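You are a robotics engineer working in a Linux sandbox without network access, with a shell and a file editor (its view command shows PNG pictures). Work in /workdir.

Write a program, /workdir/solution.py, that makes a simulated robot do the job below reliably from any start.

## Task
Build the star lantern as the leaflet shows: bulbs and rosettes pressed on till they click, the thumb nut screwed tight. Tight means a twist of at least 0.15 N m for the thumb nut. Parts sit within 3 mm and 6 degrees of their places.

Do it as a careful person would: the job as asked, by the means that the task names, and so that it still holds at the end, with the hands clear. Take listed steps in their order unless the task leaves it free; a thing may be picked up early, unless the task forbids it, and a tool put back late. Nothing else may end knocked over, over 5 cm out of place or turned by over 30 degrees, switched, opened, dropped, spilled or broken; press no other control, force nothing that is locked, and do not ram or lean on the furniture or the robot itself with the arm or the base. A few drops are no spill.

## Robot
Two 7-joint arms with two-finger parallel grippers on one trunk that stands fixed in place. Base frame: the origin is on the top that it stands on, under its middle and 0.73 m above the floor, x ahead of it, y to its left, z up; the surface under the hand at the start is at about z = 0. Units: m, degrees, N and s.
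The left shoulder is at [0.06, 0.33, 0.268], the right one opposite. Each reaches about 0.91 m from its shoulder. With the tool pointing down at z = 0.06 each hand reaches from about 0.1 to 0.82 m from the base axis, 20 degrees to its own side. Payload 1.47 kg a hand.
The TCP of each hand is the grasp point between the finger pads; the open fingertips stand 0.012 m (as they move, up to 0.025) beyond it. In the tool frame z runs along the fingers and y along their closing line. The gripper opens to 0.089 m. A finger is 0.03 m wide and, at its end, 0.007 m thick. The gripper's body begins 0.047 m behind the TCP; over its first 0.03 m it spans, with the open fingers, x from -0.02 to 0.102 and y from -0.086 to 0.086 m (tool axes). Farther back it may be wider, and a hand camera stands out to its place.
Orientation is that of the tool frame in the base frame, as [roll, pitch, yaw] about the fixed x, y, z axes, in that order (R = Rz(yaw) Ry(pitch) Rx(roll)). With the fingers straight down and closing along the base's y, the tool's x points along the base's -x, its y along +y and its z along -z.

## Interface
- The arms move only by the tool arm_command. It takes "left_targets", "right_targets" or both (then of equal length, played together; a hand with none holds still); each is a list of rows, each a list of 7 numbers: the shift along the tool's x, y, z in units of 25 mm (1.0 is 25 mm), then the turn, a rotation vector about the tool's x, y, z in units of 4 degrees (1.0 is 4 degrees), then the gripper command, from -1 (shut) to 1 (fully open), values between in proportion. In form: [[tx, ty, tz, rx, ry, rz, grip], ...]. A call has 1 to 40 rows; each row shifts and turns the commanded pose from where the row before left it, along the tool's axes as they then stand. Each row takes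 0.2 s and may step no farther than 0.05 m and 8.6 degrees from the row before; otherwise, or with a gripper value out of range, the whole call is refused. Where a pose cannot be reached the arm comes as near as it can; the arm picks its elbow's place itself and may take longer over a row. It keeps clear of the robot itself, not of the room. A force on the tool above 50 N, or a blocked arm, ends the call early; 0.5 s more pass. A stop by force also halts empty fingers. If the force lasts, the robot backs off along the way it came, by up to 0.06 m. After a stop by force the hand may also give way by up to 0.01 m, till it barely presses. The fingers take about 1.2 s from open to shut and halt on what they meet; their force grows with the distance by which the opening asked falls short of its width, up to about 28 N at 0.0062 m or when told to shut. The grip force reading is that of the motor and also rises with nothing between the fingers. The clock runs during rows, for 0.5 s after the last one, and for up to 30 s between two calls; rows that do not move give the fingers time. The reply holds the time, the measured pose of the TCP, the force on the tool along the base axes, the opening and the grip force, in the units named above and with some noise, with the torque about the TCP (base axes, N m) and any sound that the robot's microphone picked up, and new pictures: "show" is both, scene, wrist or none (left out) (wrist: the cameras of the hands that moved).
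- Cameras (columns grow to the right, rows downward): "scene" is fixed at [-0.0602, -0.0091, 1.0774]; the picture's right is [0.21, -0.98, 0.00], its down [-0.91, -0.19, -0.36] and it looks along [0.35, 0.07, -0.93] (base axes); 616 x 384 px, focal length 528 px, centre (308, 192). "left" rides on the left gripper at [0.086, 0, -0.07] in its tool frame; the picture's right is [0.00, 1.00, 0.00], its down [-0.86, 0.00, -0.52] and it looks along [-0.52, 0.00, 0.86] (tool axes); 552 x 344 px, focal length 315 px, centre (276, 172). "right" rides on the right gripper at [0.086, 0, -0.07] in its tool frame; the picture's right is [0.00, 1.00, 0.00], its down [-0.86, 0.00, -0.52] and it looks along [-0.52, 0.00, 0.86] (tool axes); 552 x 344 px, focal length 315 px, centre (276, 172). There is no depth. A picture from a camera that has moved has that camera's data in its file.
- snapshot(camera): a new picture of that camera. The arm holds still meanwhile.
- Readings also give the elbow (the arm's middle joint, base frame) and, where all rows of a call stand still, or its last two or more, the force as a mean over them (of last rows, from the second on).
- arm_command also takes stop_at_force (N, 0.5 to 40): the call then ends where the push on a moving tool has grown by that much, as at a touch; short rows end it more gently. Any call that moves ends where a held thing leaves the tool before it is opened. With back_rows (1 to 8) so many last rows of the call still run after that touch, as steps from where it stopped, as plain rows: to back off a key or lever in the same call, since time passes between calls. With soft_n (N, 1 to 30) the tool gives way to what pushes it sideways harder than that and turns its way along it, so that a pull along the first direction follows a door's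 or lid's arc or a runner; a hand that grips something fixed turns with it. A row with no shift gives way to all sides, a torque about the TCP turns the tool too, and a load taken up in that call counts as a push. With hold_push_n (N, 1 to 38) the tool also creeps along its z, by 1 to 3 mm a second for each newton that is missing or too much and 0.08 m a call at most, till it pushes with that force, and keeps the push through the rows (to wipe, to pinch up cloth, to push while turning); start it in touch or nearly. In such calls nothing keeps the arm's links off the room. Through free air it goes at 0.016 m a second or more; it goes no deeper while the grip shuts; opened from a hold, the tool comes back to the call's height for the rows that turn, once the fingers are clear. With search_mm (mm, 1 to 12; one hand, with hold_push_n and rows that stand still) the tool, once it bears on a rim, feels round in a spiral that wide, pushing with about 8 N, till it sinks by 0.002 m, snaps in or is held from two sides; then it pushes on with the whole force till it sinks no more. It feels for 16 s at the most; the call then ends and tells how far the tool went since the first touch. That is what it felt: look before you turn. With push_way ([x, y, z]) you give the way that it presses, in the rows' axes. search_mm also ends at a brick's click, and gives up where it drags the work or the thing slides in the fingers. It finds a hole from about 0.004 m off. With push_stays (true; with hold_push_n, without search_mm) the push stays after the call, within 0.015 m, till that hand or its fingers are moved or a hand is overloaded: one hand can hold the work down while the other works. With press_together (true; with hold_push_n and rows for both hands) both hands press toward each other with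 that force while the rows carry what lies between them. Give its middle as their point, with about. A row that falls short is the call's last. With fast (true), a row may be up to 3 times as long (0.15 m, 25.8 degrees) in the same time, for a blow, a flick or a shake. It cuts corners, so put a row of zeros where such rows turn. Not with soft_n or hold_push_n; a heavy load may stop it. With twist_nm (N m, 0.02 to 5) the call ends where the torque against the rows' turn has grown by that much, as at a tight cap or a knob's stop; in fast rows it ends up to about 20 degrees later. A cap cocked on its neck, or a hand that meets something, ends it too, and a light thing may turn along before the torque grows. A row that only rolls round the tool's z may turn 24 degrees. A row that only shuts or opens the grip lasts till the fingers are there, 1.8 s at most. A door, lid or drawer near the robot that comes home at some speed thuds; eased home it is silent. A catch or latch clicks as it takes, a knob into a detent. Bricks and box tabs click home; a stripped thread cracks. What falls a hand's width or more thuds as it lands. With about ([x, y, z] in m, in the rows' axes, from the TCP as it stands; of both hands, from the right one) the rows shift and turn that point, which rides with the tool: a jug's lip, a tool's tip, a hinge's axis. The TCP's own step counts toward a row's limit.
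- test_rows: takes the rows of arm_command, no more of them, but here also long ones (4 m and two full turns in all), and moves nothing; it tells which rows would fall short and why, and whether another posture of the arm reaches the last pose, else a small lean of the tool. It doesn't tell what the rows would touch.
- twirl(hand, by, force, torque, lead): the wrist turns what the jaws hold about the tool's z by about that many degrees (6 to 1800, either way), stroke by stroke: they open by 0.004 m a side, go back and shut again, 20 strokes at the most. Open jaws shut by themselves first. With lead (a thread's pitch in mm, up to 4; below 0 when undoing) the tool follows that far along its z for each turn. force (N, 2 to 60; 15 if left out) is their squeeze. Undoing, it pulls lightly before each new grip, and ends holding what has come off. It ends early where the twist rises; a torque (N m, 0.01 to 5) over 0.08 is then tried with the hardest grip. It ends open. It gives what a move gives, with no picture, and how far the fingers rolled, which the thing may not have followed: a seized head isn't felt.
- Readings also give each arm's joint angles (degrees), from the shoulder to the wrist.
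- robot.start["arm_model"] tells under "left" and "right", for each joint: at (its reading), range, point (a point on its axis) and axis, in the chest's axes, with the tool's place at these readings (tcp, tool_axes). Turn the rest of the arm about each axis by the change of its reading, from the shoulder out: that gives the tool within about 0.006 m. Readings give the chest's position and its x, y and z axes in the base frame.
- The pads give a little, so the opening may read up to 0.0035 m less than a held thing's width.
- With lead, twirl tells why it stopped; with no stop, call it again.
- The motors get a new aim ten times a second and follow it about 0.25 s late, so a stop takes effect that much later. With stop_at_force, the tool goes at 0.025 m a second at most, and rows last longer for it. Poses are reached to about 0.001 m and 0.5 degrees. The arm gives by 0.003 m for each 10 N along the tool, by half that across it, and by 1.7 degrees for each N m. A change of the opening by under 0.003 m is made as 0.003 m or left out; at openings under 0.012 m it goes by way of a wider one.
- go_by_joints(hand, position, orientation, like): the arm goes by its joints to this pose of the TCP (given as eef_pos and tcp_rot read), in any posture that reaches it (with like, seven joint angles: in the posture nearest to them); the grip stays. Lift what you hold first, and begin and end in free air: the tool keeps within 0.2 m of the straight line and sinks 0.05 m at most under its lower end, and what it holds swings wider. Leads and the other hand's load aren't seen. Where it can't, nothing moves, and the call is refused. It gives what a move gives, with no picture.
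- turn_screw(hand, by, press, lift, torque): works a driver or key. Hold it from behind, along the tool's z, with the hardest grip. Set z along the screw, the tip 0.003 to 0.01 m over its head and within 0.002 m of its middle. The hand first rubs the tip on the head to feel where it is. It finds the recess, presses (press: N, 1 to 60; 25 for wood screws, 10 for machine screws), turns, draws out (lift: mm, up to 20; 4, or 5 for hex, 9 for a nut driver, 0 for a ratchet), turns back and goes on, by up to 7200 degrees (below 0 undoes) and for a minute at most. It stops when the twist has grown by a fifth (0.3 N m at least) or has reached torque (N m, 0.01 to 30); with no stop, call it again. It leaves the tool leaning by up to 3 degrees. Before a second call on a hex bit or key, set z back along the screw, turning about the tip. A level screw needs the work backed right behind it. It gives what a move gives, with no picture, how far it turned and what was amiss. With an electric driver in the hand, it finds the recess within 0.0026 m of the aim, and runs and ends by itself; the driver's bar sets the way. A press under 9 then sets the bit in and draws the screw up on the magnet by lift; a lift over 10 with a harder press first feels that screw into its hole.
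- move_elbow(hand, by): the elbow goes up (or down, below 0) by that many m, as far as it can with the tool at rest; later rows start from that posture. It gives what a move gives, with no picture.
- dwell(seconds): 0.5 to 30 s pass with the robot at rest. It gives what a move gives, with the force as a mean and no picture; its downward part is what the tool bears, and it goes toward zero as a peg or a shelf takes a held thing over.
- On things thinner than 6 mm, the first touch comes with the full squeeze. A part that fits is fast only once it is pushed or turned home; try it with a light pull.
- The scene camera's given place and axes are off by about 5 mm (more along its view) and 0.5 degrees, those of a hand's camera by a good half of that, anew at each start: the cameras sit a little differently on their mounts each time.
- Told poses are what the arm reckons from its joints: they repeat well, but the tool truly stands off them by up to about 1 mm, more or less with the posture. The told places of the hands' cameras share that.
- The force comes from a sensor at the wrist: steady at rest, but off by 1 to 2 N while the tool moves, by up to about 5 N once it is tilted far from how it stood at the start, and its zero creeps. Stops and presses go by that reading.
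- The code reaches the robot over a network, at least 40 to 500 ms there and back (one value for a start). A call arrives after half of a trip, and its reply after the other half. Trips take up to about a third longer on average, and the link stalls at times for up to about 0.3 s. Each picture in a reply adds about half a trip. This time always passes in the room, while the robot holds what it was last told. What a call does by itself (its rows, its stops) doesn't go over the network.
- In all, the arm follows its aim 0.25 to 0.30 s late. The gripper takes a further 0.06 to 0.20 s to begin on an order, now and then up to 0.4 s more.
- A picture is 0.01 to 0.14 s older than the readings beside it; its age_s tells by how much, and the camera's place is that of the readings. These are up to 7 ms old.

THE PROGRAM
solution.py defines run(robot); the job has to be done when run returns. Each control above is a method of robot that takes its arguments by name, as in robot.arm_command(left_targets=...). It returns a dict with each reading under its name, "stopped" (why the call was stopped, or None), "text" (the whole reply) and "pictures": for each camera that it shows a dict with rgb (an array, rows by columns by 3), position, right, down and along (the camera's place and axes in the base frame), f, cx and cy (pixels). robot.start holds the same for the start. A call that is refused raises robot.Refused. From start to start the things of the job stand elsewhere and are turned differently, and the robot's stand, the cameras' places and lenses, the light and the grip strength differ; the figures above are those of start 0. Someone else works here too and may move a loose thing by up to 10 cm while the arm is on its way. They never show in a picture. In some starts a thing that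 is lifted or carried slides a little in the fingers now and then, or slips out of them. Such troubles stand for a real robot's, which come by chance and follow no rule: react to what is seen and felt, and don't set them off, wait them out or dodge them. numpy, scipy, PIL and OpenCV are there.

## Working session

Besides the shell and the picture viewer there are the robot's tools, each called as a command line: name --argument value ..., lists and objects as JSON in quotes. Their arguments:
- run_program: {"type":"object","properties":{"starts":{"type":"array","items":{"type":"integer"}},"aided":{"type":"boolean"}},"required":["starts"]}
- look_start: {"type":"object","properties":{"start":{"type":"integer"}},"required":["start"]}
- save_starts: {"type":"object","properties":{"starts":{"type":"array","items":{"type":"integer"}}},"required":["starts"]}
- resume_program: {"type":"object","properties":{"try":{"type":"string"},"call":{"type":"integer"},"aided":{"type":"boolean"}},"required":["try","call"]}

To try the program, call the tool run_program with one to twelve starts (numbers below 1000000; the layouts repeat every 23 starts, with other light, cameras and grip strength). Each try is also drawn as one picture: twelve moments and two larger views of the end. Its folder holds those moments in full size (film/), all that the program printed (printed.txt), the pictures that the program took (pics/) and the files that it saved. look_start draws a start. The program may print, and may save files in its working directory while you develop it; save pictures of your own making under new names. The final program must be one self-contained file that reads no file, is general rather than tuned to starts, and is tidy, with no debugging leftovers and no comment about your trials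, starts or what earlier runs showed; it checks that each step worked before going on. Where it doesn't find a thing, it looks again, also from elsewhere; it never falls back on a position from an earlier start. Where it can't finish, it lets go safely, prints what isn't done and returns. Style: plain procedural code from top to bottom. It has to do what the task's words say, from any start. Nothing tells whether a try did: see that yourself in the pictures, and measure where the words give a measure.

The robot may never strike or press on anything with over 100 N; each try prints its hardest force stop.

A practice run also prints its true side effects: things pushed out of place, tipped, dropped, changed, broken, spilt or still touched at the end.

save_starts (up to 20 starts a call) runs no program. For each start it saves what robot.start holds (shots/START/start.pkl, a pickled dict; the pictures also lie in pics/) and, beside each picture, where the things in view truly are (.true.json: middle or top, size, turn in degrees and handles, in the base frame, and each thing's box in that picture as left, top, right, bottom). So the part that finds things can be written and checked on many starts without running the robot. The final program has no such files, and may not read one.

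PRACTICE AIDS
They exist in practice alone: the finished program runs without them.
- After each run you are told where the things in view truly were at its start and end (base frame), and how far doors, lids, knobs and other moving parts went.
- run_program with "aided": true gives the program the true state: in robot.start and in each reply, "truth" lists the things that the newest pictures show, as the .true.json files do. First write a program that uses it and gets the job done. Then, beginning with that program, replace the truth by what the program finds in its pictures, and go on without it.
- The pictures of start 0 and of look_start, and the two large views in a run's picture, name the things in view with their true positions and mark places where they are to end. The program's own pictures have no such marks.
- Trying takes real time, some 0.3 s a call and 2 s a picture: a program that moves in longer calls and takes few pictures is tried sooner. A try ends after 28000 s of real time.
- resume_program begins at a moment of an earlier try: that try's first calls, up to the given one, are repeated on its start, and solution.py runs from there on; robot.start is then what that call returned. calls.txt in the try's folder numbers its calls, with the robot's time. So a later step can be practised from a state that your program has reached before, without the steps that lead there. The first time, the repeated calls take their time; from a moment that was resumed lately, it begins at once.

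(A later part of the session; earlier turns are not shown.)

```bash
cd /workdir && cat src/4_job.py | head -520
```

```text
# ---------------------------------------------------------------- keeping track of the table

def look(hand):
    return make_view(hand, send(hand, np.zeros((1, 6)), show='wrist'))


def viewpoint(hand, place, heading, tilt, cost=0):
    """A plan that puts the hand's camera at this place."""
    R = pointing(heading, tilt)
    return dict(hand=hand, opening=0.014, cost=cost, poses=[(np.array(place) - R @ CAMERA_AT, R)])


def look_at(spot, hands=SIDE, distance=0.3, heading=None, tilt=15):
    """A picture of a spot, from near the wished side if one is given. None if no hand gets there."""
    plans = []
    for hand in hands:
        for side in range(0, 360, 15):
            for lean in (tilt, tilt - 15, tilt + 15):
                sight = pointing(side, lean) @ [-0.36, 0, 0.93]
                cost = abs(lean - tilt) / 30 + (0 if heading is None else abs(wrap(side - heading)) / 40)
                plans.append(viewpoint(hand, spot - distance * sight, side, lean, cost))
    plan = begin(plans)
    return plan and look(plan['hand'])


def forget(part):
    SCENE['loose'] = [other for other in SCENE['loose'] if other is not part]


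def notice(view):
    """Updates the list of loose parts: each sighting raises a part's credit, each empty place lowers it."""
    found, others = find_parts(view)
    found = [part for part in found if apart(part['pose'], SCENE['frame']) < 0.6]
    table = open_table(view)
    for part in SCENE['loose']:
        twins = [new for new in found if new['kind'] == part['kind'] and apart(new['pose'], part['pose']) < 0.02]
        if twins:
            twin = min(twins, key=lambda new: apart(new['pose'], part['pose']))
            found = [new for new in found if new is not twin]
            part.update(pose=twin['pose'], credit=min(part['credit'] + twin['score'], 2), seen=view)
        elif sample(table, project(view, placed(part['pose'], 1.3 * shape(part['kind'])))).min() > 0.99:
            part['credit'] -= 0.4
    SCENE['loose'] = [part for part in SCENE['loose'] if part['credit'] > 0]
    SCENE['loose'] += [dict(kind=new['kind'], pose=new['pose'], credit=new['score'], seen=view, failed=[])
                       for new in found if new['sure']]
    SCENE['table'] += [tuple(part['pose'][:2]) for part in SCENE['loose'] if part['credit'] > 1 and part['seen'] is view]
    SCENE['table'] = [tuple(corner) for corner in hull(SCENE['table'] + [SCENE['leaflet'][:2]])]
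    known = [part['pose'] for part in SCENE['loose']]
    others += [old for old in SCENE['others'] if sample(table, project(view, np.array([[*old[:2], 0.01]])))[0] < 0.99]
    SCENE['others'] = [thing for thing in others if apart(thing, SCENE['frame']) > FRAME_RADIUS + 0.02
                       and all(apart(thing, pose) > 0.035 for pose in known)]


def look_again(part, hands):
    """Takes a wider look round a loose part's place, and forgets the part if it is not there."""
    view = look_at(part['pose'][:3], hands, 0.36, tilt=25)
    if view:
        notice(view)
        if part['seen'] is not view:
            forget(part)


def loose(kind):
    return [part for part in SCENE['loose'] if part['kind'] == kind]


def free_seats(kind):
    return [number for number in range(KINDS[kind]['count']) if (kind, number) not in SCENE['filled']]


def survey_views(shift=0):
    """Pictures from high above that together cover the table; `shift` varies their places."""
    views = []
    for hand, side in SIDE.items():
        for x, y, heading, tilt in ((0.36, 0.44, 25, 20), (0.52, 0.29, 0, 31), (0.42, 0.04, -20, 31), (0.22, 0.07, -30, 22)):
            place = np.array([x - 0.04 * shift, side * (y + 0.07 * shift), 0.5])
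            if begin([viewpoint(hand, place, side * (heading + 50 * shift) + turn, tilt, abs(turn) / 20) for turn in (0, 20, -20)]):
                views.append(look(hand))
    return views


def calibrate(hand):
    """Finds how the hand's camera really sits, from pictures of the frame taken from all round."""
    frame = SCENE['frame']
    outward = bearing(frame[:3] - ARM[hand]['points'][0])
    views = [look_at(frame[:3], [hand], distance, outward + turn, tilt) for turn, tilt, distance in
             ((135, 20, 0.3), (70, 0, 0.23), (0, 22, 0.29), (-70, 0, 0.29), (-135, 5, 0.23))]
    views = [view for view in views if view]
    if len(views) < 3:
        raise RuntimeError('the %s hand cannot see the frame from enough sides' % hand)
    pose, share = fit(views, 'frame', frame, np.array([0.01, 0.01, 0.002, 3, 0, 0]), camera_doubt=np.repeat([0.003, 0.4], 3))
    if share < 0.8:
        raise RuntimeError('the %s camera cannot be calibrated' % hand)
    SCENE['frame'] = pose


def get_bearings():
    """Finds the frame, the leaflet and the loose parts."""
    for hand in SIDE:
        rise(hand, 0.38)
    views = []
    for shift in (0, 1, -1):
        views += survey_views(shift)
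        SCENE['frame'] = find_frame(views)
        SCENE['leaflet'] = None if SCENE['frame'] is None else find_leaflet(views)
        if SCENE['leaflet'] is not None:
            break
    else:
        raise RuntimeError('the frame and its leaflet are not to be seen')
    for hand in reversed(SIDE):
        calibrate(hand)
    leaflet = find_leaflet(views)
    SCENE['leaflet'] = SCENE['leaflet'] if leaflet is None else leaflet
    for view in views:
        notice(view)


def track_frame(view):
    """Refreshes the frame's pose from a close picture. False if it is not where it was."""
    turn = 2 if view['place'][2] > 0.18 else 0.03  # from lower down, too little of it is seen to judge its turn
    pose, share = fit([view], 'frame', SCENE['frame'], np.array([0.004, 0.004, 0.0002, turn, 0, 0]))
    if share > 0.5:
        SCENE['frame'] = pose
    return share > 0.5


def refind_frame(hands):
    """Finds the frame again after it has been moved."""
    old = SCENE['frame']
    for heading in (None, 0, 120, -120):
        view = look_at(old[:3], hands, 0.42, heading, 25)
        pose = view and find_frame([view])
        if pose is not None:
            pose[3] = old[3] + wrap(5 * (pose[3] - old[3])) / 5
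            SCENE['frame'] = pose
            notice(view)
            return
    raise RuntimeError('the frame is not to be found')


# ---------------------------------------------------------------- choosing how to hold and where to put

def has_direction(kind, pose):
    return kind == 'star point' or lying(pose)


def approach(p, R):
    """The poses that lead to a grip: along the fingers to just over it, then straight down."""
    near = p + 0.027 * UP
    far = near - R[:, 2] * max(TRAVEL_HEIGHT - near[2], 0.02) / max(-R[2, 2], 0.4)
    return [(far, R), (near, R), (p, R)]


def grasp_plan(hand, kind, pose, heading, tilt, cost=0):
    """A plan to grip a resting part. Where the part has a direction, `heading` counts from that."""
    spec, own = KINDS[kind], has_direction(kind, pose)
    width = spec['width'] if not own or heading % 180 == 0 else BULB_LENGTH if kind == 'bulb' else FIN_LENGTH
    cost += own * (heading % 90 > 0) * (1 + abs(wrap(4 * heading)) / 40)
    side, tip = heading + own * pose[3], tip_length(width)
    if lying(pose) and heading == tilt == 0:  # the socket juts out beside the pads, so that the bulb can be stood on it
        R = pointing(side, -4)
        p = pose[:3] - R @ [-0.018, 0, tip - 0.0034]
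    else:  # the more the fingers lean, the nearer to their lower corner they hold the part
        R, lower = pointing(side, tilt), -np.sign(tilt) * FINGER_WIDTH / 2
        foot = placed(pose, [spec['width'] / 2, 0, BULB_LENGTH / 2]) if lying(pose) else pose[:3]
        p = foot + spec['hold'] * UP + lower * max(0, 1 - abs(tilt) / 45) ** 2 * toward(side) - R @ [lower, 0, tip]
    return dict(hand=hand, width=width, opening=width + TAKING_PLAY, cost=cost, heading=heading, tilt=tilt, pose=pose, poses=approach(p, R))


def seat_plans(hand, kind, numbers, heading, at):
    """Plans that take a part, held at `at` in the tool's axes, to these seats."""
    plans = []
    for number in numbers:
        seat = seat_pose(kind, number)
        for side in [heading] if kind == 'star point' else range(0, 360, 9):
            R = pointing(seat[3] + side)
            p = seat[:3] - R @ at
            cost = 2 * SCENE['missed'].count((kind, number, side // 90))
            plans.append(dict(hand=hand, opening=KINDS[kind]['width'] + LEAVING_PLAY, cost=cost, number=number, side=side,
                              heading=heading, poses=[(np.r_[p[:2], TRAVEL_HEIGHT], R), (p, R)]))
    return plans


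def direct_holds(kind, pose):
    """The hands and headings with which an upright grip gets the part on with the job."""
    if lying(pose):
        return [(hand, 0) for hand in SIDE]
    at = (KINDS[kind]['hold'] + tip_length(KINDS[kind]['width'])) * UP
    headings = (0, 180) if kind == 'star point' else (0,)
    plans = ranked([plan for hand in SIDE for heading in headings for plan in seat_plans(hand, kind, free_seats(kind), heading, at)])
    turns = (0,) if kind == 'star point' else range(0, 360, 15)
    return sorted({(plan['hand'], plan['heading'] + turn) for plan in plans for turn in turns})


def free_spots(kind):
    """Bare places of the table among the kit's things, well spread, the roomiest first."""
    x, y = np.mgrid[0.12:0.6:0.015, -0.4:0.41:0.015]
    spots = np.stack([x.ravel(), y.ravel(), 0 * x.ravel()], 1)
    standing = np.vstack([posts(), [*SCENE['frame'][:2], FRAME_RADIUS, 0], [*placed(SCENE['frame'], [0.121, 0, 0])[:2], 0.012, 0]])
    room = (np.linalg.norm(spots[:, None, :2] - standing[:, :2], axis=2) - standing[:, 2]).min(1)
    room = np.minimum(room, (SCENE['leaflet'][:3] - spots) @ toward(SCENE['leaflet'][3]))
    table = hull(SCENE['table'])
    size, chosen = np.linalg.norm(shape(kind)[:, :2], axis=1).max(), []
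    for i in np.argsort(-room):
        on_table = cv2.pointPolygonTest(table, tuple(spots[i, :2]), True) > 0.01
        if on_table and room[i] > max(0.03, size + 0.005) and all(apart(spots[i], spot) > 0.04 for spot in chosen):
            chosen.append(spots[i])
    return chosen[:16]


def resting_tilts(kind, at, axes, width):
    """The tool's tilts for setting down a part that is held so, their costs, and the TCP's heights as it touches; best first.

    Upright is best, and on its side next. The fingers' corners must not touch first.
    """
    tilts = np.r_[-35:61:5, 62, 68]
    ups = toward(tilts)[:, [1, 2, 0]] * [1, 1, -1]
    points = (np.vstack(pieces(kind)) @ axes.T + at) @ ups.T
    corners = np.array([(x * FINGER_WIDTH / 2, 0, tip_length(width)) for x in (1, -1)]) @ ups.T
    lean = np.degrees(np.arccos(np.clip(ups @ axes[:, 2], -1, 1)))
    rights_itself = 29 if kind == 'bulb' else 35
    costs = np.minimum(lean, rights_itself + np.abs(lean - 90) + 360 * (points.mean(0) - points.min(0))) / 12
    costs += np.abs(tilts) / 300 + 10 * (corners.min(0) < points.min(0) + 0.0005)
    order = np.argsort(costs)
    return tilts[order], costs[order], -points.min(0)[order]


def pinches(kind):
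    """The ways in which the jaws can close on a part, as (middle, closing line, width) in the part's axes."""
    spec = KINDS[kind]
    if kind == 'star point':
        fin, (x, y) = (spec['top'] - 0.004) * UP, spec['corners'][1]
        ways = [(fin, toward(90), spec['width']), (fin, toward(0), FIN_LENGTH), ([x, 0, 0.005], toward(90), 2 * y)]
        ways += [([x, side * (y - 0.004), spec['body'] / 2], UP, spec['body']) for side in (1, -1)]
    else:
        ways = [(max(0.007, spec['body'] / 2) * UP, toward(angle), spec['width']) for angle in range(0, 180, 15)]
        ways += [(BULB_LENGTH / 2 * UP, UP, BULB_LENGTH)] * (kind == 'bulb')
    return [(middle, sign * line, width) for middle, line, width in ways for sign in (1, -1)]


def stray_plans(kind, pose, tried):
    """Plans to grip a part in any pose, on the table or on the frame. Tool axes that were `tried` cost more."""
    axes, plans = turned(*pose[3:]), []
    solids = [ConvexHull(piece).equations for piece in pieces(kind) if np.ptp(piece[:, 2]) > 0]
    for middle, line, width in pinches(kind):
        across, opening = axes @ line, width + TAKING_PLAY
        ahead = toward(bearing(across) + 90)
        fingers = np.array([(x, side * y, tip_length(width) - z) for x in np.linspace(-0.5, 0.5, 7) * FINGER_WIDTH for side in (1, -1)
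                            for y in np.linspace(width / 2 + 0.002, opening / 2 + 0.007, 3) for z in (0, 0.005, 0.015)])
        for tilt in (0, 20, -20, 35, -35, 45, 60) if abs(across[2]) < 0.75 else ():
            R = np.column_stack([ahead, across, np.cross(ahead, across)]) @ turned(0, tilt)
            choices = []
            for x, depth in [(x, depth) for x in np.linspace(-0.012, 0.012, 9) for depth in (0.001, 0.003, 0.006)]:
                p = placed(pose, middle) - R @ [x, 0, tip_length(width) - depth]
                points = p + fingers @ R.T
                outside = [((points - pose[:3]) @ axes @ solid[:, :3].T + solid[:, 3]).max(1).min() for solid in solids]
                if min(*outside, (points[:, 2] - ground(points)).min()) > -0.0002:
                    firmness = min(depth, FINGER_WIDTH / 2 - abs(x))
                    ease = resting_tilts(kind, (pose[:3] - p) @ R, R.T @ axes, width)[1][0]
                    choices.append((ease * (1 if kind == 'bulb' else 3) + 0.004 / firmness + 10 * abs(x), tuple(p)))
            if choices:
                cost, p = min(choices)
                cost += abs(tilt) / 60 + 3 * abs(across[2]) + 2 * sum(abs(old[:, 1] @ across) > 0.9 for old in tried)
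                plans += [dict(hand=hand, width=width, opening=opening, cost=cost, pose=pose, poses=approach(np.array(p), R)) for hand in SIDE]
    return plans


# ---------------------------------------------------------------- taking parts up and setting them down

def pick(part):
    """Looks at a loose part closely, grips it and lifts it. Returns the hand that holds it, or None."""
    kind, planned = part['kind'], part['pose']
    direct = direct_holds(kind, planned)
    plan = begin([grasp_plan(hand, kind, planned, heading, tilt, abs(tilt) / 20 + 2 * part['failed'].count((hand, heading // 45, tilt))
                             + (0 if tilt == 0 and (hand, heading) in direct else 2.5))
                  for hand in SIDE for heading in range(0, 360, 90 if kind == 'star point' else 15)
                  for tilt in (0, 20, -20, 35, -35, 50, 62)], part)
    if plan is None:
        part['failed'].append(None)
        look_again(part, SIDE)
        return None
    hand, heading, tilt = plan['hand'], plan['heading'], plan['tilt']
    part['failed'].append((hand, heading // 45, tilt))
    views, doubt = [look(hand)], np.array([0.005, 0.005, 0.0002, 15, 0, 0])
    notice(views[0])
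    pose, share = fit(views, kind, part['pose'], doubt, reach=5)
    if part['seen'] is not views[0] and share < 0.7:
        look_again(part, [hand])
        return None
    part['pose'] = pose
    plan = grasp_plan(hand, kind, pose, heading, tilt)
    if lying(pose) != lying(planned) or not ranked([plan], part):
        return None
    way_back = plan['poses'][1::-1]
    if glide(hand, *plan['poses'][1]):
        views.append(look(hand))
        pose, share = fit(views, kind, pose, doubt, reach=5)
        if share > 0.35 and grip(hand, kind, grasp_plan(hand, kind, pose, heading, tilt)):
            forget(part)
    for p, R in way_back:
        glide(hand, p, R, step=0.015)
    return hand if holding(hand) else None


def grip(hand, kind, plan):
    """Goes down the last stretch and shuts the jaws. True if they hold the part."""
    p, R = plan['poses'][-1]
    glide(hand, p, R, step=0.004, stop_at_force=4)
    if np.linalg.norm(tool_pose(hand)[0] - p) > 0.004:
        return False
    if LINK['reply']['stopped']:
        glide(hand, tool_pose(hand)[0] + (tip_length(plan['width']) - tip_length(plan['opening']) + 0.0005) * UP)
    width = set_opening(hand, 0)
    if not KINDS[kind]['width'] - 0.003 < width < plan['width'] + 0.003:
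        set_opening(hand, plan['opening'])
        return False
    (p, R), pose = tool_pose(hand), plan['pose']
    at = (pose[:3] - p) @ R
    at[1] = (pose[:3] - plan['poses'][-1][0]) @ plan['poses'][-1][1][:, 1]  # the jaws have centred it
    ARM[hand]['load'] = dict(plan, kind=kind, width=width, at=at, axes=R.T @ turned(*pose[3:]))
    return True


def let_go(hand, play=LEAVING_PLAY):
    set_opening(hand, ARM[hand]['load']['width'] + play)
    ARM[hand]['load'] = None


def holding(hand):
    """Whether the part is still between the jaws. If it has gone, they open, and the place is noted."""
    load = ARM[hand]['load']
    if load and LINK['reply'][hand + '_width'] < KINDS[load['kind']]['width'] - 0.004:
        SCENE['lost'] = tool_pose(hand)[0] * [1, 1, 0]
        let_go(hand)
    return ARM[hand]['load'] is not None


def set_down(hand):
    """Sets the held part on the table, as upright as the grip allows, where a better grip can take it on."""
    load = ARM[hand]['load']
    kind = load['kind']
    tilts, costs, heights = resting_tilts(kind, load['at'], load['axes'], load['width'])
    axes = pointing(0, tilts[0]) @ load['axes']
    upright = axes[2, 2] > 0.85
    rest = np.array([0, 0, 0, bearing(axes[:, 1]) - 90, 0, 0] if upright else [0, 0, KINDS[kind]['width'] / 2, bearing(axes[:, 2]), 90, 0])
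    own, direct = has_direction(kind, rest), direct_holds(kind, rest)
    for _ in range(3):
        places = [(*spot, side, 0, 0) for spot in free_spots(kind) for side in range(0, 360, 30)]
        onward = ranked([dict(grasp_plan(taker, kind, rest + place, heading, 0), place=place)
                         for place in places for taker, heading in direct if own or heading == place[3]])
        ease = {plan['place'][:3 + own]: plan['cost'] + 0.3 * (plan['hand'] != hand) for plan in reversed(onward)}
        plans = []
        for place in places:
            for i in np.flatnonzero(costs[:2] < costs[0] + 1):
                R = pointing(place[3], tilts[i])
                p = np.r_[(place[:3] - R @ load['at'])[:2], heights[i]]
                plans.append(dict(hand=hand, opening=load['width'] + TAKING_PLAY, place=place, cost=ease.get(place[:3 + own], 8) + costs[i],
                                  poses=[(np.r_[p[:2], max(TRAVEL_HEIGHT, p[2] + 0.085)], R), (p, R)]))
        plan = begin(plans)
        if plan and holding(hand):
            p, R = plan['poses'][-1]
            if glide(hand, p + 0.012 * UP, R, step=0.02):
                glide(hand, p - 0.004 * UP, R, step=0.001, stop_at_force=2)
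                let_go(hand, LEAVING_PLAY if upright else TAKING_PLAY)
                if upright or kind == 'bulb':
                    SCENE['loose'].append(dict(kind=kind, pose=rest + plan['place'], credit=3, seen=None, failed=[]))
                else:
                    SCENE['lost'] = np.array(plan['place'][:3])
            elif holding(hand):
                SCENE['others'].append((*plan['place'][:2], 0.03))
            glide(hand, *plan['poses'][0], step=0.015)
        if not holding(hand):
            return
    raise RuntimeError('there is no room to set down a %s' % kind)


# ---------------------------------------------------------------- mounting parts

def turn_frame():
    """Turns the frame to its firm heading, holding it by the stud and leaning it a little on its rim."""
    for _ in range(3):
        frame, table = SCENE['frame'], SCENE['leaflet'][3]
        turn, height = wrap(5 * (table + FIRM_HEADING - frame[3])) / 5, STUD_TOP / 2 + tip_length(STUD_WIDTH)
        stages = ((TRAVEL_HEIGHT, -turn / 2), (height, -turn / 2), (height + 0.002, -turn / 2), (height + 0.002, turn / 2))
        plan = abs(turn) > 2.5 and begin([
            dict(hand=hand, opening=0.025, cost=0,
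                 poses=[(np.r_[frame[:2], z], turned(table + yaw, 0, -1.5) @ pointing(heading)) for z, yaw in stages])
            for hand in SIDE for heading in (0, 180)])
        if not plan:
            return
        hand = plan['hand']
        if track_frame(look(hand)) and glide(hand, *plan['poses'][1], step=0.015):
            if abs(set_opening(hand, 0) - STUD_WIDTH) < 0.003:
                for p, R in plan['poses'][2:]:
                    glide(hand, p, R)
                SCENE['frame'][3] += turn
            set_opening(hand, plan['opening'])
        rise(hand)
        refind_frame([hand])


def hover(hand, kind, numbers, heading, at, gaps):
    """Lines the tool up over one of these seats by sight, coming down in stages. Returns the seat's number, or None, and the side.

    `at` is where the seat is to end in the tool's axes, and `gaps` are the heights over that at which the stages end.
    """
    laden = holding(hand)
    for _ in range(4):
        plan = begin(seat_plans(hand, kind, numbers, heading, at), (kind, numbers[0]))
        if holding(hand) != laden or plan is None:
            return None, 0
        for gap in gaps:
            if not track_frame(look(hand)):
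                break
            seat = seat_pose(kind, plan['number'])
            R = pointing(seat[3] + plan['side'])
            if not glide(hand, seat[:3] + gap * UP - R @ at, R, step=0.012) or holding(hand) != laden:
                SCENE['missed'].append((kind, plan['number'], plan['side'] // 90))
                return None, 0
        else:
            return plan['number'], plan['side']
        rise(hand)
        refind_frame([hand])
    return None, 0


def short_of_seat(hand, number):
    return load_pose(hand)[2] - seat_pose(ARM[hand]['load']['kind'], number)[2]


def feel_into_seat(hand, number):
    """Lowers the held part to just over the bottom of its seat, urging it in if it catches. True if it gets there."""
    kind = ARM[hand]['load']['kind']
    engaged, urge = KINDS[kind]['engaged'], 14 if KINDS[kind]['clicks'] else 9
    goal = tool_pose(hand)[0][2] - short_of_seat(hand, number) + engaged - 0.001
    glide(hand, np.r_[ARM[hand]['aim'][0][:2], goal], step=0.002, stop_at_force=8)
    if holding(hand) and (felt(hand)[2] > 2 or short_of_seat(hand, number) > engaged):
        for _ in range(3):
            if tool_pose(hand)[0][2] > goal - 0.0005 and felt(hand)[2] < urge - 3:
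                push(hand, urge)
        if short_of_seat(hand, number) > engaged and any(miss[0] == kind for miss in SCENE['missed']):
            send(hand, np.zeros((10, 6)), hold_push_n=9, search_mm=3)
            ease_off(hand)
        glide(hand, tool_pose(hand)[0] + 0.001 * UP)
    return holding(hand) and -0.002 < short_of_seat(hand, number) <= engaged


def press(hand, most, clicks):
    """Bears down ever harder, up to `most` newtons, until the count of clicks has risen."""
    lowest = tool_pose(hand)[0][2] - 0.007
    for _ in range(8):
        if LINK['clicks'] == clicks and felt(hand)[2] < most - 3 and tool_pose(hand)[0][2] > lowest:
            push(hand, min(felt(hand)[2] + 10, most), 0.005)


def press_home(hand, kind, number):
    """Presses on a mounted part with the shut fingertips. True if it clicks.

    Fingertips that rest lightly on a round top can flick the work away, so they come and go in one stroke.
    """
    clicks, gap = LINK['clicks'], 0.014
    if hover(hand, kind, [number], 0, (shape(kind)[:, 2].max() + tip_length(0)) * UP, [gap])[0] is not None:
        set_opening(hand, 0)
        top, way = ARM[hand]['aim'][0] - gap * UP, give(hand)
        glide(hand, top + 25 * way)
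        glide(hand, top - 12 * way, step=0.008)
        if felt(hand)[2] > 5:
            press(hand, 44, clicks)
        glide(hand, top + 25 * way, step=0.016)
    rise(hand)
    return LINK['clicks'] > clicks


def bear_down(hand, force):
    for _ in range(4):
        if abs(felt(hand)[2] - force) > 1.5:
            push(hand, force)


def tighten(hand):
    """Screws the held nut down stroke by stroke, bearing on it so that the frame stays put. Returns the twist reached."""
    width, unloaded = ARM[hand]['load']['width'], LINK['reply'][hand + '_moment'][2]
    for _ in range(16):
        twist = 0
        bear_down(hand, 5)
        if roll(hand, max(120 - wrist_angle(hand), 1), 12, THREAD_PITCH, twist_nm=0.09)['stopped']:
            bear_down(hand, 9)
            for _ in range(16):
                if twist < TWIST_AIMED_AT:
                    twist = max(twist, roll(hand, 2.5, 2)[hand + '_moment'][2] - unloaded)
        height = tool_pose(hand)[0][2]
        ease_off(hand)
        if twist > TWIST_ACCEPTED:
            break
        set_opening(hand, width + TAKING_PLAY)
        roll(hand, -160 - wrist_angle(hand), 23)
        glide(hand, np.r_[ARM[hand]['aim'][0][:2], height], pointing(bearing(ARM[hand]['aim'][1][:, 0])))
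        if abs(set_opening(hand, 0) - width) > 0.003:
            break
    return twist


def put_on(hand):
    """Mounts the held part. If it does not find its seat it is set down, to be taken afresh."""
    load, clicks = ARM[hand]['load'], LINK['clicks']
    kind = load['kind']
    number, side = hover(hand, kind, free_seats(kind), load['heading'], load['at'], KINDS[kind]['entry'] + np.array([0.007, 0.003]))
    seated = number is not None and feel_into_seat(hand, number)
    if seated and kind == 'rosette':
        press(hand, 20, clicks)
        ease_off(hand)
    if seated and LINK['clicks'] == clicks:
        seated = track_frame(look(hand)) and apart(load_pose(hand), seat_pose(kind, number)) < 0.004
    if seated and kind == 'thumb nut' and tighten(hand) <= TWIST_ACCEPTED:
        let_go(hand)
        raise RuntimeError('the thumb nut does not get tight')
    if seated:
        let_go(hand)
    rise(hand)
```

```bash
cd /workdir && cat src/4_job.py | tail -n +520; cat src/9_debug.py; cat build.sh sm.sh lg.sh; cat dev.py
```

```text
    rise(hand)
    if seated:
        SCENE['filled'].append((kind, number))
        if not (KINDS[kind]['clicks'] and LINK['clicks'] > clicks) and not secure(hand, kind, number):
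            mark_missing(kind, number)
    elif holding(hand):
        SCENE['missed'].append((kind, number, side // 90))
        set_down(hand)


def secure(hand, kind, number):
    """Looks whether a part is on its seat, and presses it home if it has to click. True if all is well."""
    view = look(hand)
    if track_frame(view) and not shows(view, kind, seat_pose(kind, number)):
        return False
    return not KINDS[kind]['clicks'] or any(press_home(presser, kind, number) for presser in (hand, hand, OTHER[hand]))


def mark_missing(kind, number):
    SCENE['filled'].remove((kind, number))
    SCENE['lost'] = seat_pose(kind, number)[:3]


def inspect(kind):
    """Looks whether all parts of this kind are on their seats."""
    doubtful = range(KINDS[kind]['count'])
    for heading in (None, 90, -90):
        view = look_at(SCENE['frame'][:3], SIDE, 0.26, heading, -5 if kind == 'bulb' else 22)
        if view and track_frame(view):
            doubtful = [number for number in doubtful if not shows(view, kind, seat_pose(kind, number))]
        else:
            refind_frame(SIDE)
        if not doubtful:
            break
    for number in doubtful:
        mark_missing(kind, number)


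# ---------------------------------------------------------------- getting fallen parts back

def rescue(kind, spot):
    """Looks at a stray part from all round and brings it to a bare place. False if no such part is at the spot."""
    SCENE['others'] = [thing for thing in SCENE['others'] if apart(thing, spot) > 0.05]
    tried = []
    for attempt in range(4):
        views = [look_at(np.r_[spot[:2], 0.015], distance=0.24, heading=side + 40 * attempt, tilt=-5) for side in range(0, 360, 90)]
        views = [view for view in views if view]
        spot = locate_stray(views, kind, spot)
        pose, score = (None, 0) if spot is None else match_stray(views, kind, spot)
        if score < (0.5 if kind in ('bulb', 'star point') else 0.7):
            return False
        if kind == 'thumb nut':
            pose = right_way_round(views, pose)
        for number in free_seats(kind):
            if np.linalg.norm((pose - seat_pose(kind, number))[:3]) < 0.0035 and turned(*pose[3:])[2, 2] > 0.95:
                SCENE['filled'].append((kind, number))
                secure(views[-1]['hand'], kind, number)
                return True
        plan = begin(stray_plans(kind, pose, tried))
        if plan is None:
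            return False
        hand = plan['hand']
        tried.append(plan['poses'][0][1])
        if glide(hand, *plan['poses'][1], step=0.015):
            grip(hand, kind, plan)
        for p, R in plan['poses'][1::-1]:
            glide(hand, p, R, step=0.015)
        if holding(hand):
            rise(hand, TRAVEL_HEIGHT + 0.04)
            set_down(hand)
            return True
    return False


def search(kind):
    """Finds a missing part: first round the place where it was lost, then over the whole table from ever new places."""
    near, SCENE['lost'] = SCENE['lost'], None
    checked = []
    for shift in (None, 0, 1, -1, 2)[near is None:]:
        if shift is None:
            views = [look_at(near, distance=0.38, heading=side, tilt=22) for side in (-60, 60)]
        else:
            views, known = survey_views(shift), len(loose(kind))
            for view in views:
                notice(view)
            if len(loose(kind)) > known or len(loose(kind)) >= len(free_seats(kind)):
                return
        spots = [on_plane(view, pixel, 0.015) for view in views if view for pixel in stray_patches(view, kind)]
        origin, reach = (near, 0.25) if shift is None else (SCENE['frame'], 0.6)
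        for spot in sorted(spots, key=lambda spot: apart(spot, origin)):
            if apart(spot, origin) < reach and all(apart(spot, old) > 0.03 for old in checked):
                checked.append(spot)
                if rescue(kind, spot):
                    return
    if not loose(kind):
        raise RuntimeError('a %s is not to be found or not to be reached' % kind)


# ---------------------------------------------------------------- the job

def take_next_step(kind):
    """Brings one part of this kind a step nearer to its seat."""
    if kind == 'bulb':
        turn_frame()
    if SCENE['lost'] is not None or not loose(kind):
        search(kind)
        return
    part = min(loose(kind), key=lambda part: (len(part['failed']), lying(part['pose']), -part['credit']))
    if len(part['failed']) >= 4:
        forget(part)
        SCENE['lost'] = part['pose'][:3]
        return
    hand = pick(part)
    if hand and (lying(ARM[hand]['load']['pose']) or ARM[hand]['load']['tilt']):
        set_down(hand)
    elif hand:
        put_on(hand)


def build():
    get_bearings()
    for kind in KINDS:
        for _ in range(15 + 6 * KINDS[kind]['count']):
            take_next_step(kind)
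            if not free_seats(kind):
                inspect(kind)
            if not free_seats(kind):
                break
        else:
            raise RuntimeError('a %s will not go on' % kind)


def withdraw(hand):
    """Puts down whatever the hand still holds and parks the arm."""
    try:
        rise(hand)
        if holding(hand):
            set_down(hand)
    except (RuntimeError, LINK['robot'].Refused):
        glide(hand, ARM[hand]['aim'][0] * [1, 1, 0], step=0.005, stop_at_force=3)
        set_opening(hand, LINK['reply'][hand + '_width'] + LEAVING_PLAY)
        rise(hand)
    travel(hand, parking_posture(hand, 55))


def run(robot):
    start = robot.start
    LINK.update(robot=robot, reply=start, clicks=0)
    SCENE.update(frame=None, leaflet=None, loose=[], others=[], filled=[], missed=[], lost=None, table=[(0.06, 0.33), (0.06, -0.33)])
    for hand in SIDE:
        model, chest = start['arm_model'][hand], np.array(start['chest position'])
        ARM[hand] = {'at': np.array(model['at']), 'range': np.array(model['range']), 'points': model['point'] + chest,
                     'axes': np.array(model['axis']), 'tcp': model['tcp'] + chest, 'tool axes': np.array(model['tool_axes']).T,
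                     'aim': tool_pose(hand), 'opening': FULL_OPENING, 'camera fix': np.zeros(6), 'load': None}
    try:
        build()
        print('The lantern is built.')
    except (RuntimeError, robot.Refused) as trouble:
        missing = ['%s (%d)' % (kind, len(free_seats(kind))) for kind in KINDS if free_seats(kind)]
        print('Not finished: %s. Not mounted: %s.' % (trouble, ', '.join(missing)))
    for hand in sorted(SIDE, key=lambda hand: tool_pose(hand)[0][2]):
        withdraw(hand)


# ======== development wrappers
import pickle as _pk, time as _tm, traceback as _tb, zlib as _zl
np.set_printoptions(precision=1, suppress=True, linewidth=250)
_LIMIT = [2600]; _LOG = []; _N = [0, 0]; _FITS = []
def _log(*a):
    if not _LOG: _LOG.append(open('log.txt', 'w'))
    print('%4d %6.1f' % (_N[0], LINK['reply']['time']), *a, file=_LOG[0], flush=True)
def _mm(p): return np.array(p) * [1e3, 1e3, 1e3, 1, 1, 1][:len(p)]
def _wrap(name, before=None, after=None):
    if name not in globals(): return
    f = globals()[name]
    def g(*a, **k):
        if before: before(*a, **k)
        r = f(*a, **k)
        if after: after(r, *a, **k)
        return r
    globals()[name] = g
class _Spy:
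    def __init__(s, r): s.r = r; s.start = r.start; s.Refused = r.Refused
    def __getattr__(s, name):
        def call(**k):
            try: r = getattr(s.r, name)(**k)
            except s.Refused as e:
                _log('    REFUSED', name, k.get('hand'), np.round(k.get('like', 0)), e); raise
            _N[0] += 1
            if r.get('time', 0) > _LIMIT[0]: raise KeyError('too long')
            h = k.get('hand') or ('left' if 'left_targets' in k else 'right')
            if 'time' not in r:
                if 'every row' not in r['text']: _log('    ', name, r['text'])
                return r
            extra = [l for l in r['text'].split('\n') if not l.startswith(('time', 'left_', 'right_', 'chest', 'left joints', 'right joints'))]
            o = {a: b for a, b in k.items() if 'targets' not in a and a not in ('hand', 'position', 'orientation', 'like')}
            q = np.round(r[h + '_joint angles']).astype(int) if name == 'go_by_joints' else ''
            if name == 'go_by_joints' and np.abs(q - k['like']).max() > 8: q = (q, 'LIKE', np.round(k['like']))
            _log('    .', name[:5], h[0], _mm(r[h + '_eef_pos']), 'F', r[h + '_contact_force'], ('M', r[h + '_moment'][2]) if name == 'twirl' or 'twist_nm' in k else '', 'w', round(1000 * r[h + '_width'], 1), q, o or '', ' | '.join(extra).replace('the force on the tool changed by as much as was asked; the commanded pose now lies on the row\'s line, as far along as the tool got', 'touch'))
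            return r
        return call
def _view(v, hand, reply):
    _N[1] += 1; v['id'] = _N[1]
    r = {k: x for k, x in reply.items() if k != 'text'}; r['_st'] = ARM[hand]['load'], list(SCENE['filled']), SCENE['frame']
    with open('views%d.pkl' % (_N[1] // 60), 'ab') as f: _pk.dump((v['id'], hand, _zl.compress(_pk.dumps(r), 1)), f)
    _log('   view', v['id'], hand)
def _fit(r, views, kind, guess, doubt, *a, **k):
    _log('   fit', kind, [v['id'] for v in views], _mm(r[0]), 'moved', _mm(r[0] - guess), 'share %.2f' % r[1])
    _FITS.append(([v['id'] for v in views], kind, guess.copy(), doubt, r[0].copy(), r[1]))
def _parts(*a, **k): _log('  loose', ' '.join('%s%s(%.0f,%.0f,y%.0f)c%.1f' % (p['kind'][:3], '-' * int(lying(p['pose'])), *_mm(p['pose'])[[0, 1, 3]], p['credit']) for p in SCENE['loose']), 'others', np.round(np.array(SCENE['others']) * 1000).astype(int).tolist())
def _state():
    return dict(ARM=ARM, SCENE={**SCENE, 'loose': [{**p, 'seen': None} for p in SCENE['loose']]})
def _pick(part, *a, **k):
    _log('PICK', part['kind'], _mm(part['pose']))
    with open('states.pkl', 'ab') as f: _pk.dump((_N[0], _state()), f)
_wrap('make_view', after=_view); _wrap('fit', after=_fit)
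_wrap('get_bearings', after=lambda r: (_parts(), _log('  frame', _mm(SCENE['frame']), 'leaflet', _mm(SCENE['leaflet']), [_mm(a['camera fix']) for a in ARM.values()])))
_wrap('pick', _pick, lambda r, *a, **k: _log('  picked', r, _mm(ARM[r]['load']['at']) if r and ARM[r]['load'] else 'FAILED') or (r or _parts()))
_wrap('ranked', after=lambda r, plans, *a, **k: _log('   ranked', len(plans), '->', len(r), [(p['hand'][0], round(float(p['cost']), 2), p.get('heading'), p.get('tilt')) for p in r[:1]]))
for _n in ('stand_up', 'put_on', 'set_down', 'tighten', 'press_home', 'inspect', 'survey_views', 'refind_frame', 'touch_top'):
    _wrap(_n, lambda *a, _n=_n, **k: _log(_n.upper(), *[x for x in a if isinstance(x, (str, int))]), lambda r, *a, _n=_n, **k: _log('  end', _n, '' if _n == 'survey_views' else r))
_wrap('turn_frame', after=lambda r: _log('  heading %.1f' % (wrap(5 * (SCENE['frame'][3] - SCENE['leaflet'][3])) / 5)))
_wrap('short_of_seat', after=lambda r, h, n: _log('   short %.1f' % (1000 * r), _mm(load_pose(h) - seat_pose(ARM[h]['load']['kind'], n))[:2]))
_wrap('roll', after=lambda r, h, *a, **k: _log('      M', r[h + '_moment'], r[h + '_tcp_rot']))
_CNT = []
def _many(*a):
    _CNT.append(1)
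    if len(_CNT) > 14: raise KeyError('too many refinds')
_wrap('refind_frame', _many)
def _shows(r, view, kind, pose):
    e = (draw(np.zeros_like(view['free']), *[project(view, placed(pose, piece)) for piece in pieces(kind)], kind == 'bulb') == 1) * view['free']
    _log('   shows', kind, view['id'], r, '%.2f' % (np.sum(e * view[KINDS[kind]['colour']]) / max(e.sum(), 1)), int(e.sum()))
_wrap('shows', after=_shows)
_wrap('match_stray', after=lambda r, vs, k, c: _log('  STRAY', k, [v['id'] for v in vs], _mm(c), _mm(r[0]), 'lean %.0f score %.2f' % (np.degrees(np.arccos(turned(*r[0][3:])[2, 2])), r[1])))
_wrap('rescue', lambda k, s: _pick(dict(kind='RESCUE', pose=s)), lambda r, *a: _log('  end rescue', r))
_wrap('search', lambda k: _log('SEARCH', k, SCENE['lost']))
_wrap('secure', lambda h, k, n: _log('MOUNTED?', k, n))
_wrap('tighten', lambda *a: _pick(dict(kind='TIGHTEN', pose=np.zeros(6))))
_run = run
def run(robot):
    try: _run(_Spy(robot))
    except Exception: _log(_tb.format_exc()); print(_tb.format_exc().split('\n')[-2][:80])
    _pk.dump((_state(), _FITS), open('end.pkl', 'wb'))
    print('filled', len(SCENE['filled']), 'cpu %.0f' % _tm.process_time())
cd /workdir; cat src/1_head.py src/2_arm.py src/3_vision.py src/4_job.py > solution.py
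[ "$1" = dbg ] && cat src/9_debug.py >> solution.py
python3 -c "import solution"
# short summary of a log
grep -E 'DROP|STRAY|PICK|picked|SET_DOWN|PUT_ON|REFIND|SURVEY|short|heard|end press|end tight|Error:|REFUSED|fall short|left the|stopped' runs/*$1/log.txt | grep -v -E ': touch$|TIGHTEN' | sed -E 's/( \| )?stops so far: [0-9]+, the hardest at [0-9]+ N//; s/head pan, tilt: [^]]*\]//; s/ +/ /g; s/^ ?([0-9]+) [0-9.]+ /\1 /; s/^([0-9]+) PICK (...)[a-z ]* \[ ?(-?[0-9]+)[.0-9]* (-?[0-9]+).*/| \1 \2(\3,\4)/; s/^[0-9]+ picked None.*/FAIL/; s/^[0-9]+ picked (.).*/\1/; s/^[0-9]+ STRAY.*(lean.*)/\1/; s/^[0-9]+ DROP.*/DROP/; s/^([0-9]+) REFUSED.*/refused/; s/^[0-9]+ SET_DOWN.*/dn/; s/^[0-9]+ PUT_ON.*/on/; s/^[0-9]+ short ([-0-9.]*).*/s\1/; s/.*search_mm.*heard: snap.*/srch+snap/; s/.*search_mm.*/srch/; s/.*would fall short.*/unreach/; s/^([0-9]+) .*left the tool.*/SLIP@\1/;  s/.*torque grew.*/seat/; s/^([0-9]+) .*(stopped.*)/\1 \2/; s/.*, ([-0-9]*)\.[0-9]\] .*heard: (.*)/\2\1/; s/^[0-9]+ end [a-z_]* //; s/^[0-9]+ REFIND.*/REFIND/; s/^[0-9]+ SURVEY_VIEWS/SURVEY/' | uniq | grep -v '^True$' | cut -c1-140 | tr '\n' ' ' | sed -E 's/on s[0-9.]* /on /g' | cut -c1-${2:-2200}; echo
# log between calls
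awk -v a=$2 -v b=$3 '$1+0>=a && $1+0<=b' runs/*$1/log.txt | grep -v loose | sed -E "s/(\| )?stops so far: [0-9]+, the hardest at [0-9]+ N//; s/head pan, tilt: [^]]*\]//; s/ +/ /g; s/\{'show': 'wrist'\}//; s/^ ?([0-9]+) [0-9.]+/\1/; s/\. arm_c //" | uniq | cut -c1-${4:-190}
import pickle,zlib,glob,sys,time,json
_src=''.join(open(f'src/{f}.py').read() for f in ('1_head','2_arm','3_vision','4_job'))
_src=_src.replace("    return (np.min(gaps, 0) - radii).min(1)","    LINK['gaps']=(np.array(gaps)-radii).min(2).T; LINK['which']=(np.min(gaps,0)-radii).argmin(1)+6\n    return (np.min(gaps, 0) - radii).min(1)")
exec(_src)
from mont import mont,crop
np.set_printoptions(precision=1,suppress=True,linewidth=220)
def loadall(f):
    out=[]
    with open(f,'rb') as h:
        while True:
            try: out.append(pickle.load(h))
            except EOFError: return out
def rundir(r): return sorted(glob.glob(f'runs/*{r}'))[-1]
def state(r,call=None):
    d=rundir(r)
    st=pickle.load(open(d+'/end.pkl','rb'))[0] if call is None else [s for n,s in loadall(d+'/states.pkl') if n>=call][0]
    ARM.update(st['ARM']); SCENE.update(st['SCENE'])
    LINK['reply']={**{h+'_joint angles':parking_posture(h,55) for h in SIDE},**{h+'_width':.02 for h in SIDE}}
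_C={}
def raw(r,i):
    f=f'{rundir(r)}/views{i//60}.pkl'
    if f not in _C:
        if len(_C)>4: _C.clear()
        _C[f]={n:(h,z) for n,h,z in loadall(f)}
    h,z=_C[f][i]; return h,pickle.loads(zlib.decompress(z))
def getview(r,i):
    h,x=raw(r,i); LINK['reply']=x
    if '_st' in x: ARM[h]['load'],SCENE['filled'],fr=x['_st']; SCENE['frame']=SCENE['frame'] if fr is None else fr
    else: ARM[h]['load']=None
    v=make_view(h,x); v['id']=i; return v
def fits(r): return pickle.load(open(rundir(r)+'/end.pkl','rb'))[1]
def pic(r,i):
    h,x=raw(r,i); im=x['pictures'][h]['rgb'][...,::-1].copy(); cv2.putText(im,str(i),(3,14),0,.5,(0,255,255),1); return im
def mm(p): return np.array(p)*[1e3,1e3,1e3,1,1,1][:len(p)]
def overlay(v,kind,pose,size=330,reach=3,pad=1.5,label=''):
    G=[(project(v,placed(pose,P)),*find_edges(v,c,project(v,placed(pose,P)),N,reach)) for c,P,N in outline(v,kind,pose)]
    U,E,f,vis=[np.concatenate(x) for x in zip(*G)]
    m=(U.max(0)+U.min(0))/2; w=int(min(np.ptp(U,axis=0).max()*pad,560)); o=np.clip((m-w/2).astype(int),-290,[552,344]); Z=size/w
    im=(255*np.clip(v['rgb'][...,::-1]/255.,0,1)**.7).astype('u1'); im[cv2.morphologyEx(v['free'],cv2.MORPH_GRADIENT,np.ones((2,2)))>0]=(0,128,255)
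    im=crop(im,*o,w,w,Z)
    for u in U: cv2.circle(im,tuple(np.round((u-o+.5)*Z-.5).astype(int).tolist()),1,(255,255,0),-1)
    for u in E[f]: cv2.circle(im,tuple(np.round((u-o+.5)*Z-.5).astype(int).tolist()),1,(255,0,255),-1)
    cv2.putText(im,label,(3,14),0,.5,(0,255,255),1)
    return im
def why(hand,p,R,opening,ignore=None,outward=55):
    q,ok=postures(hand,np.array([p]),np.array([R])); b=body_balls(hand,q,opening); room_to_things(b,ignore)
    print(hand,ok,np.round(q[0]),'robot',[round(1000*room_to_robot(hand,b,parking_posture(OTHER[hand],o))[0]) for o in (55,20,130)],'table,posts,leaf,wall,side,ring',np.round(1000*LINK['gaps'][0]),LINK['which'])
```

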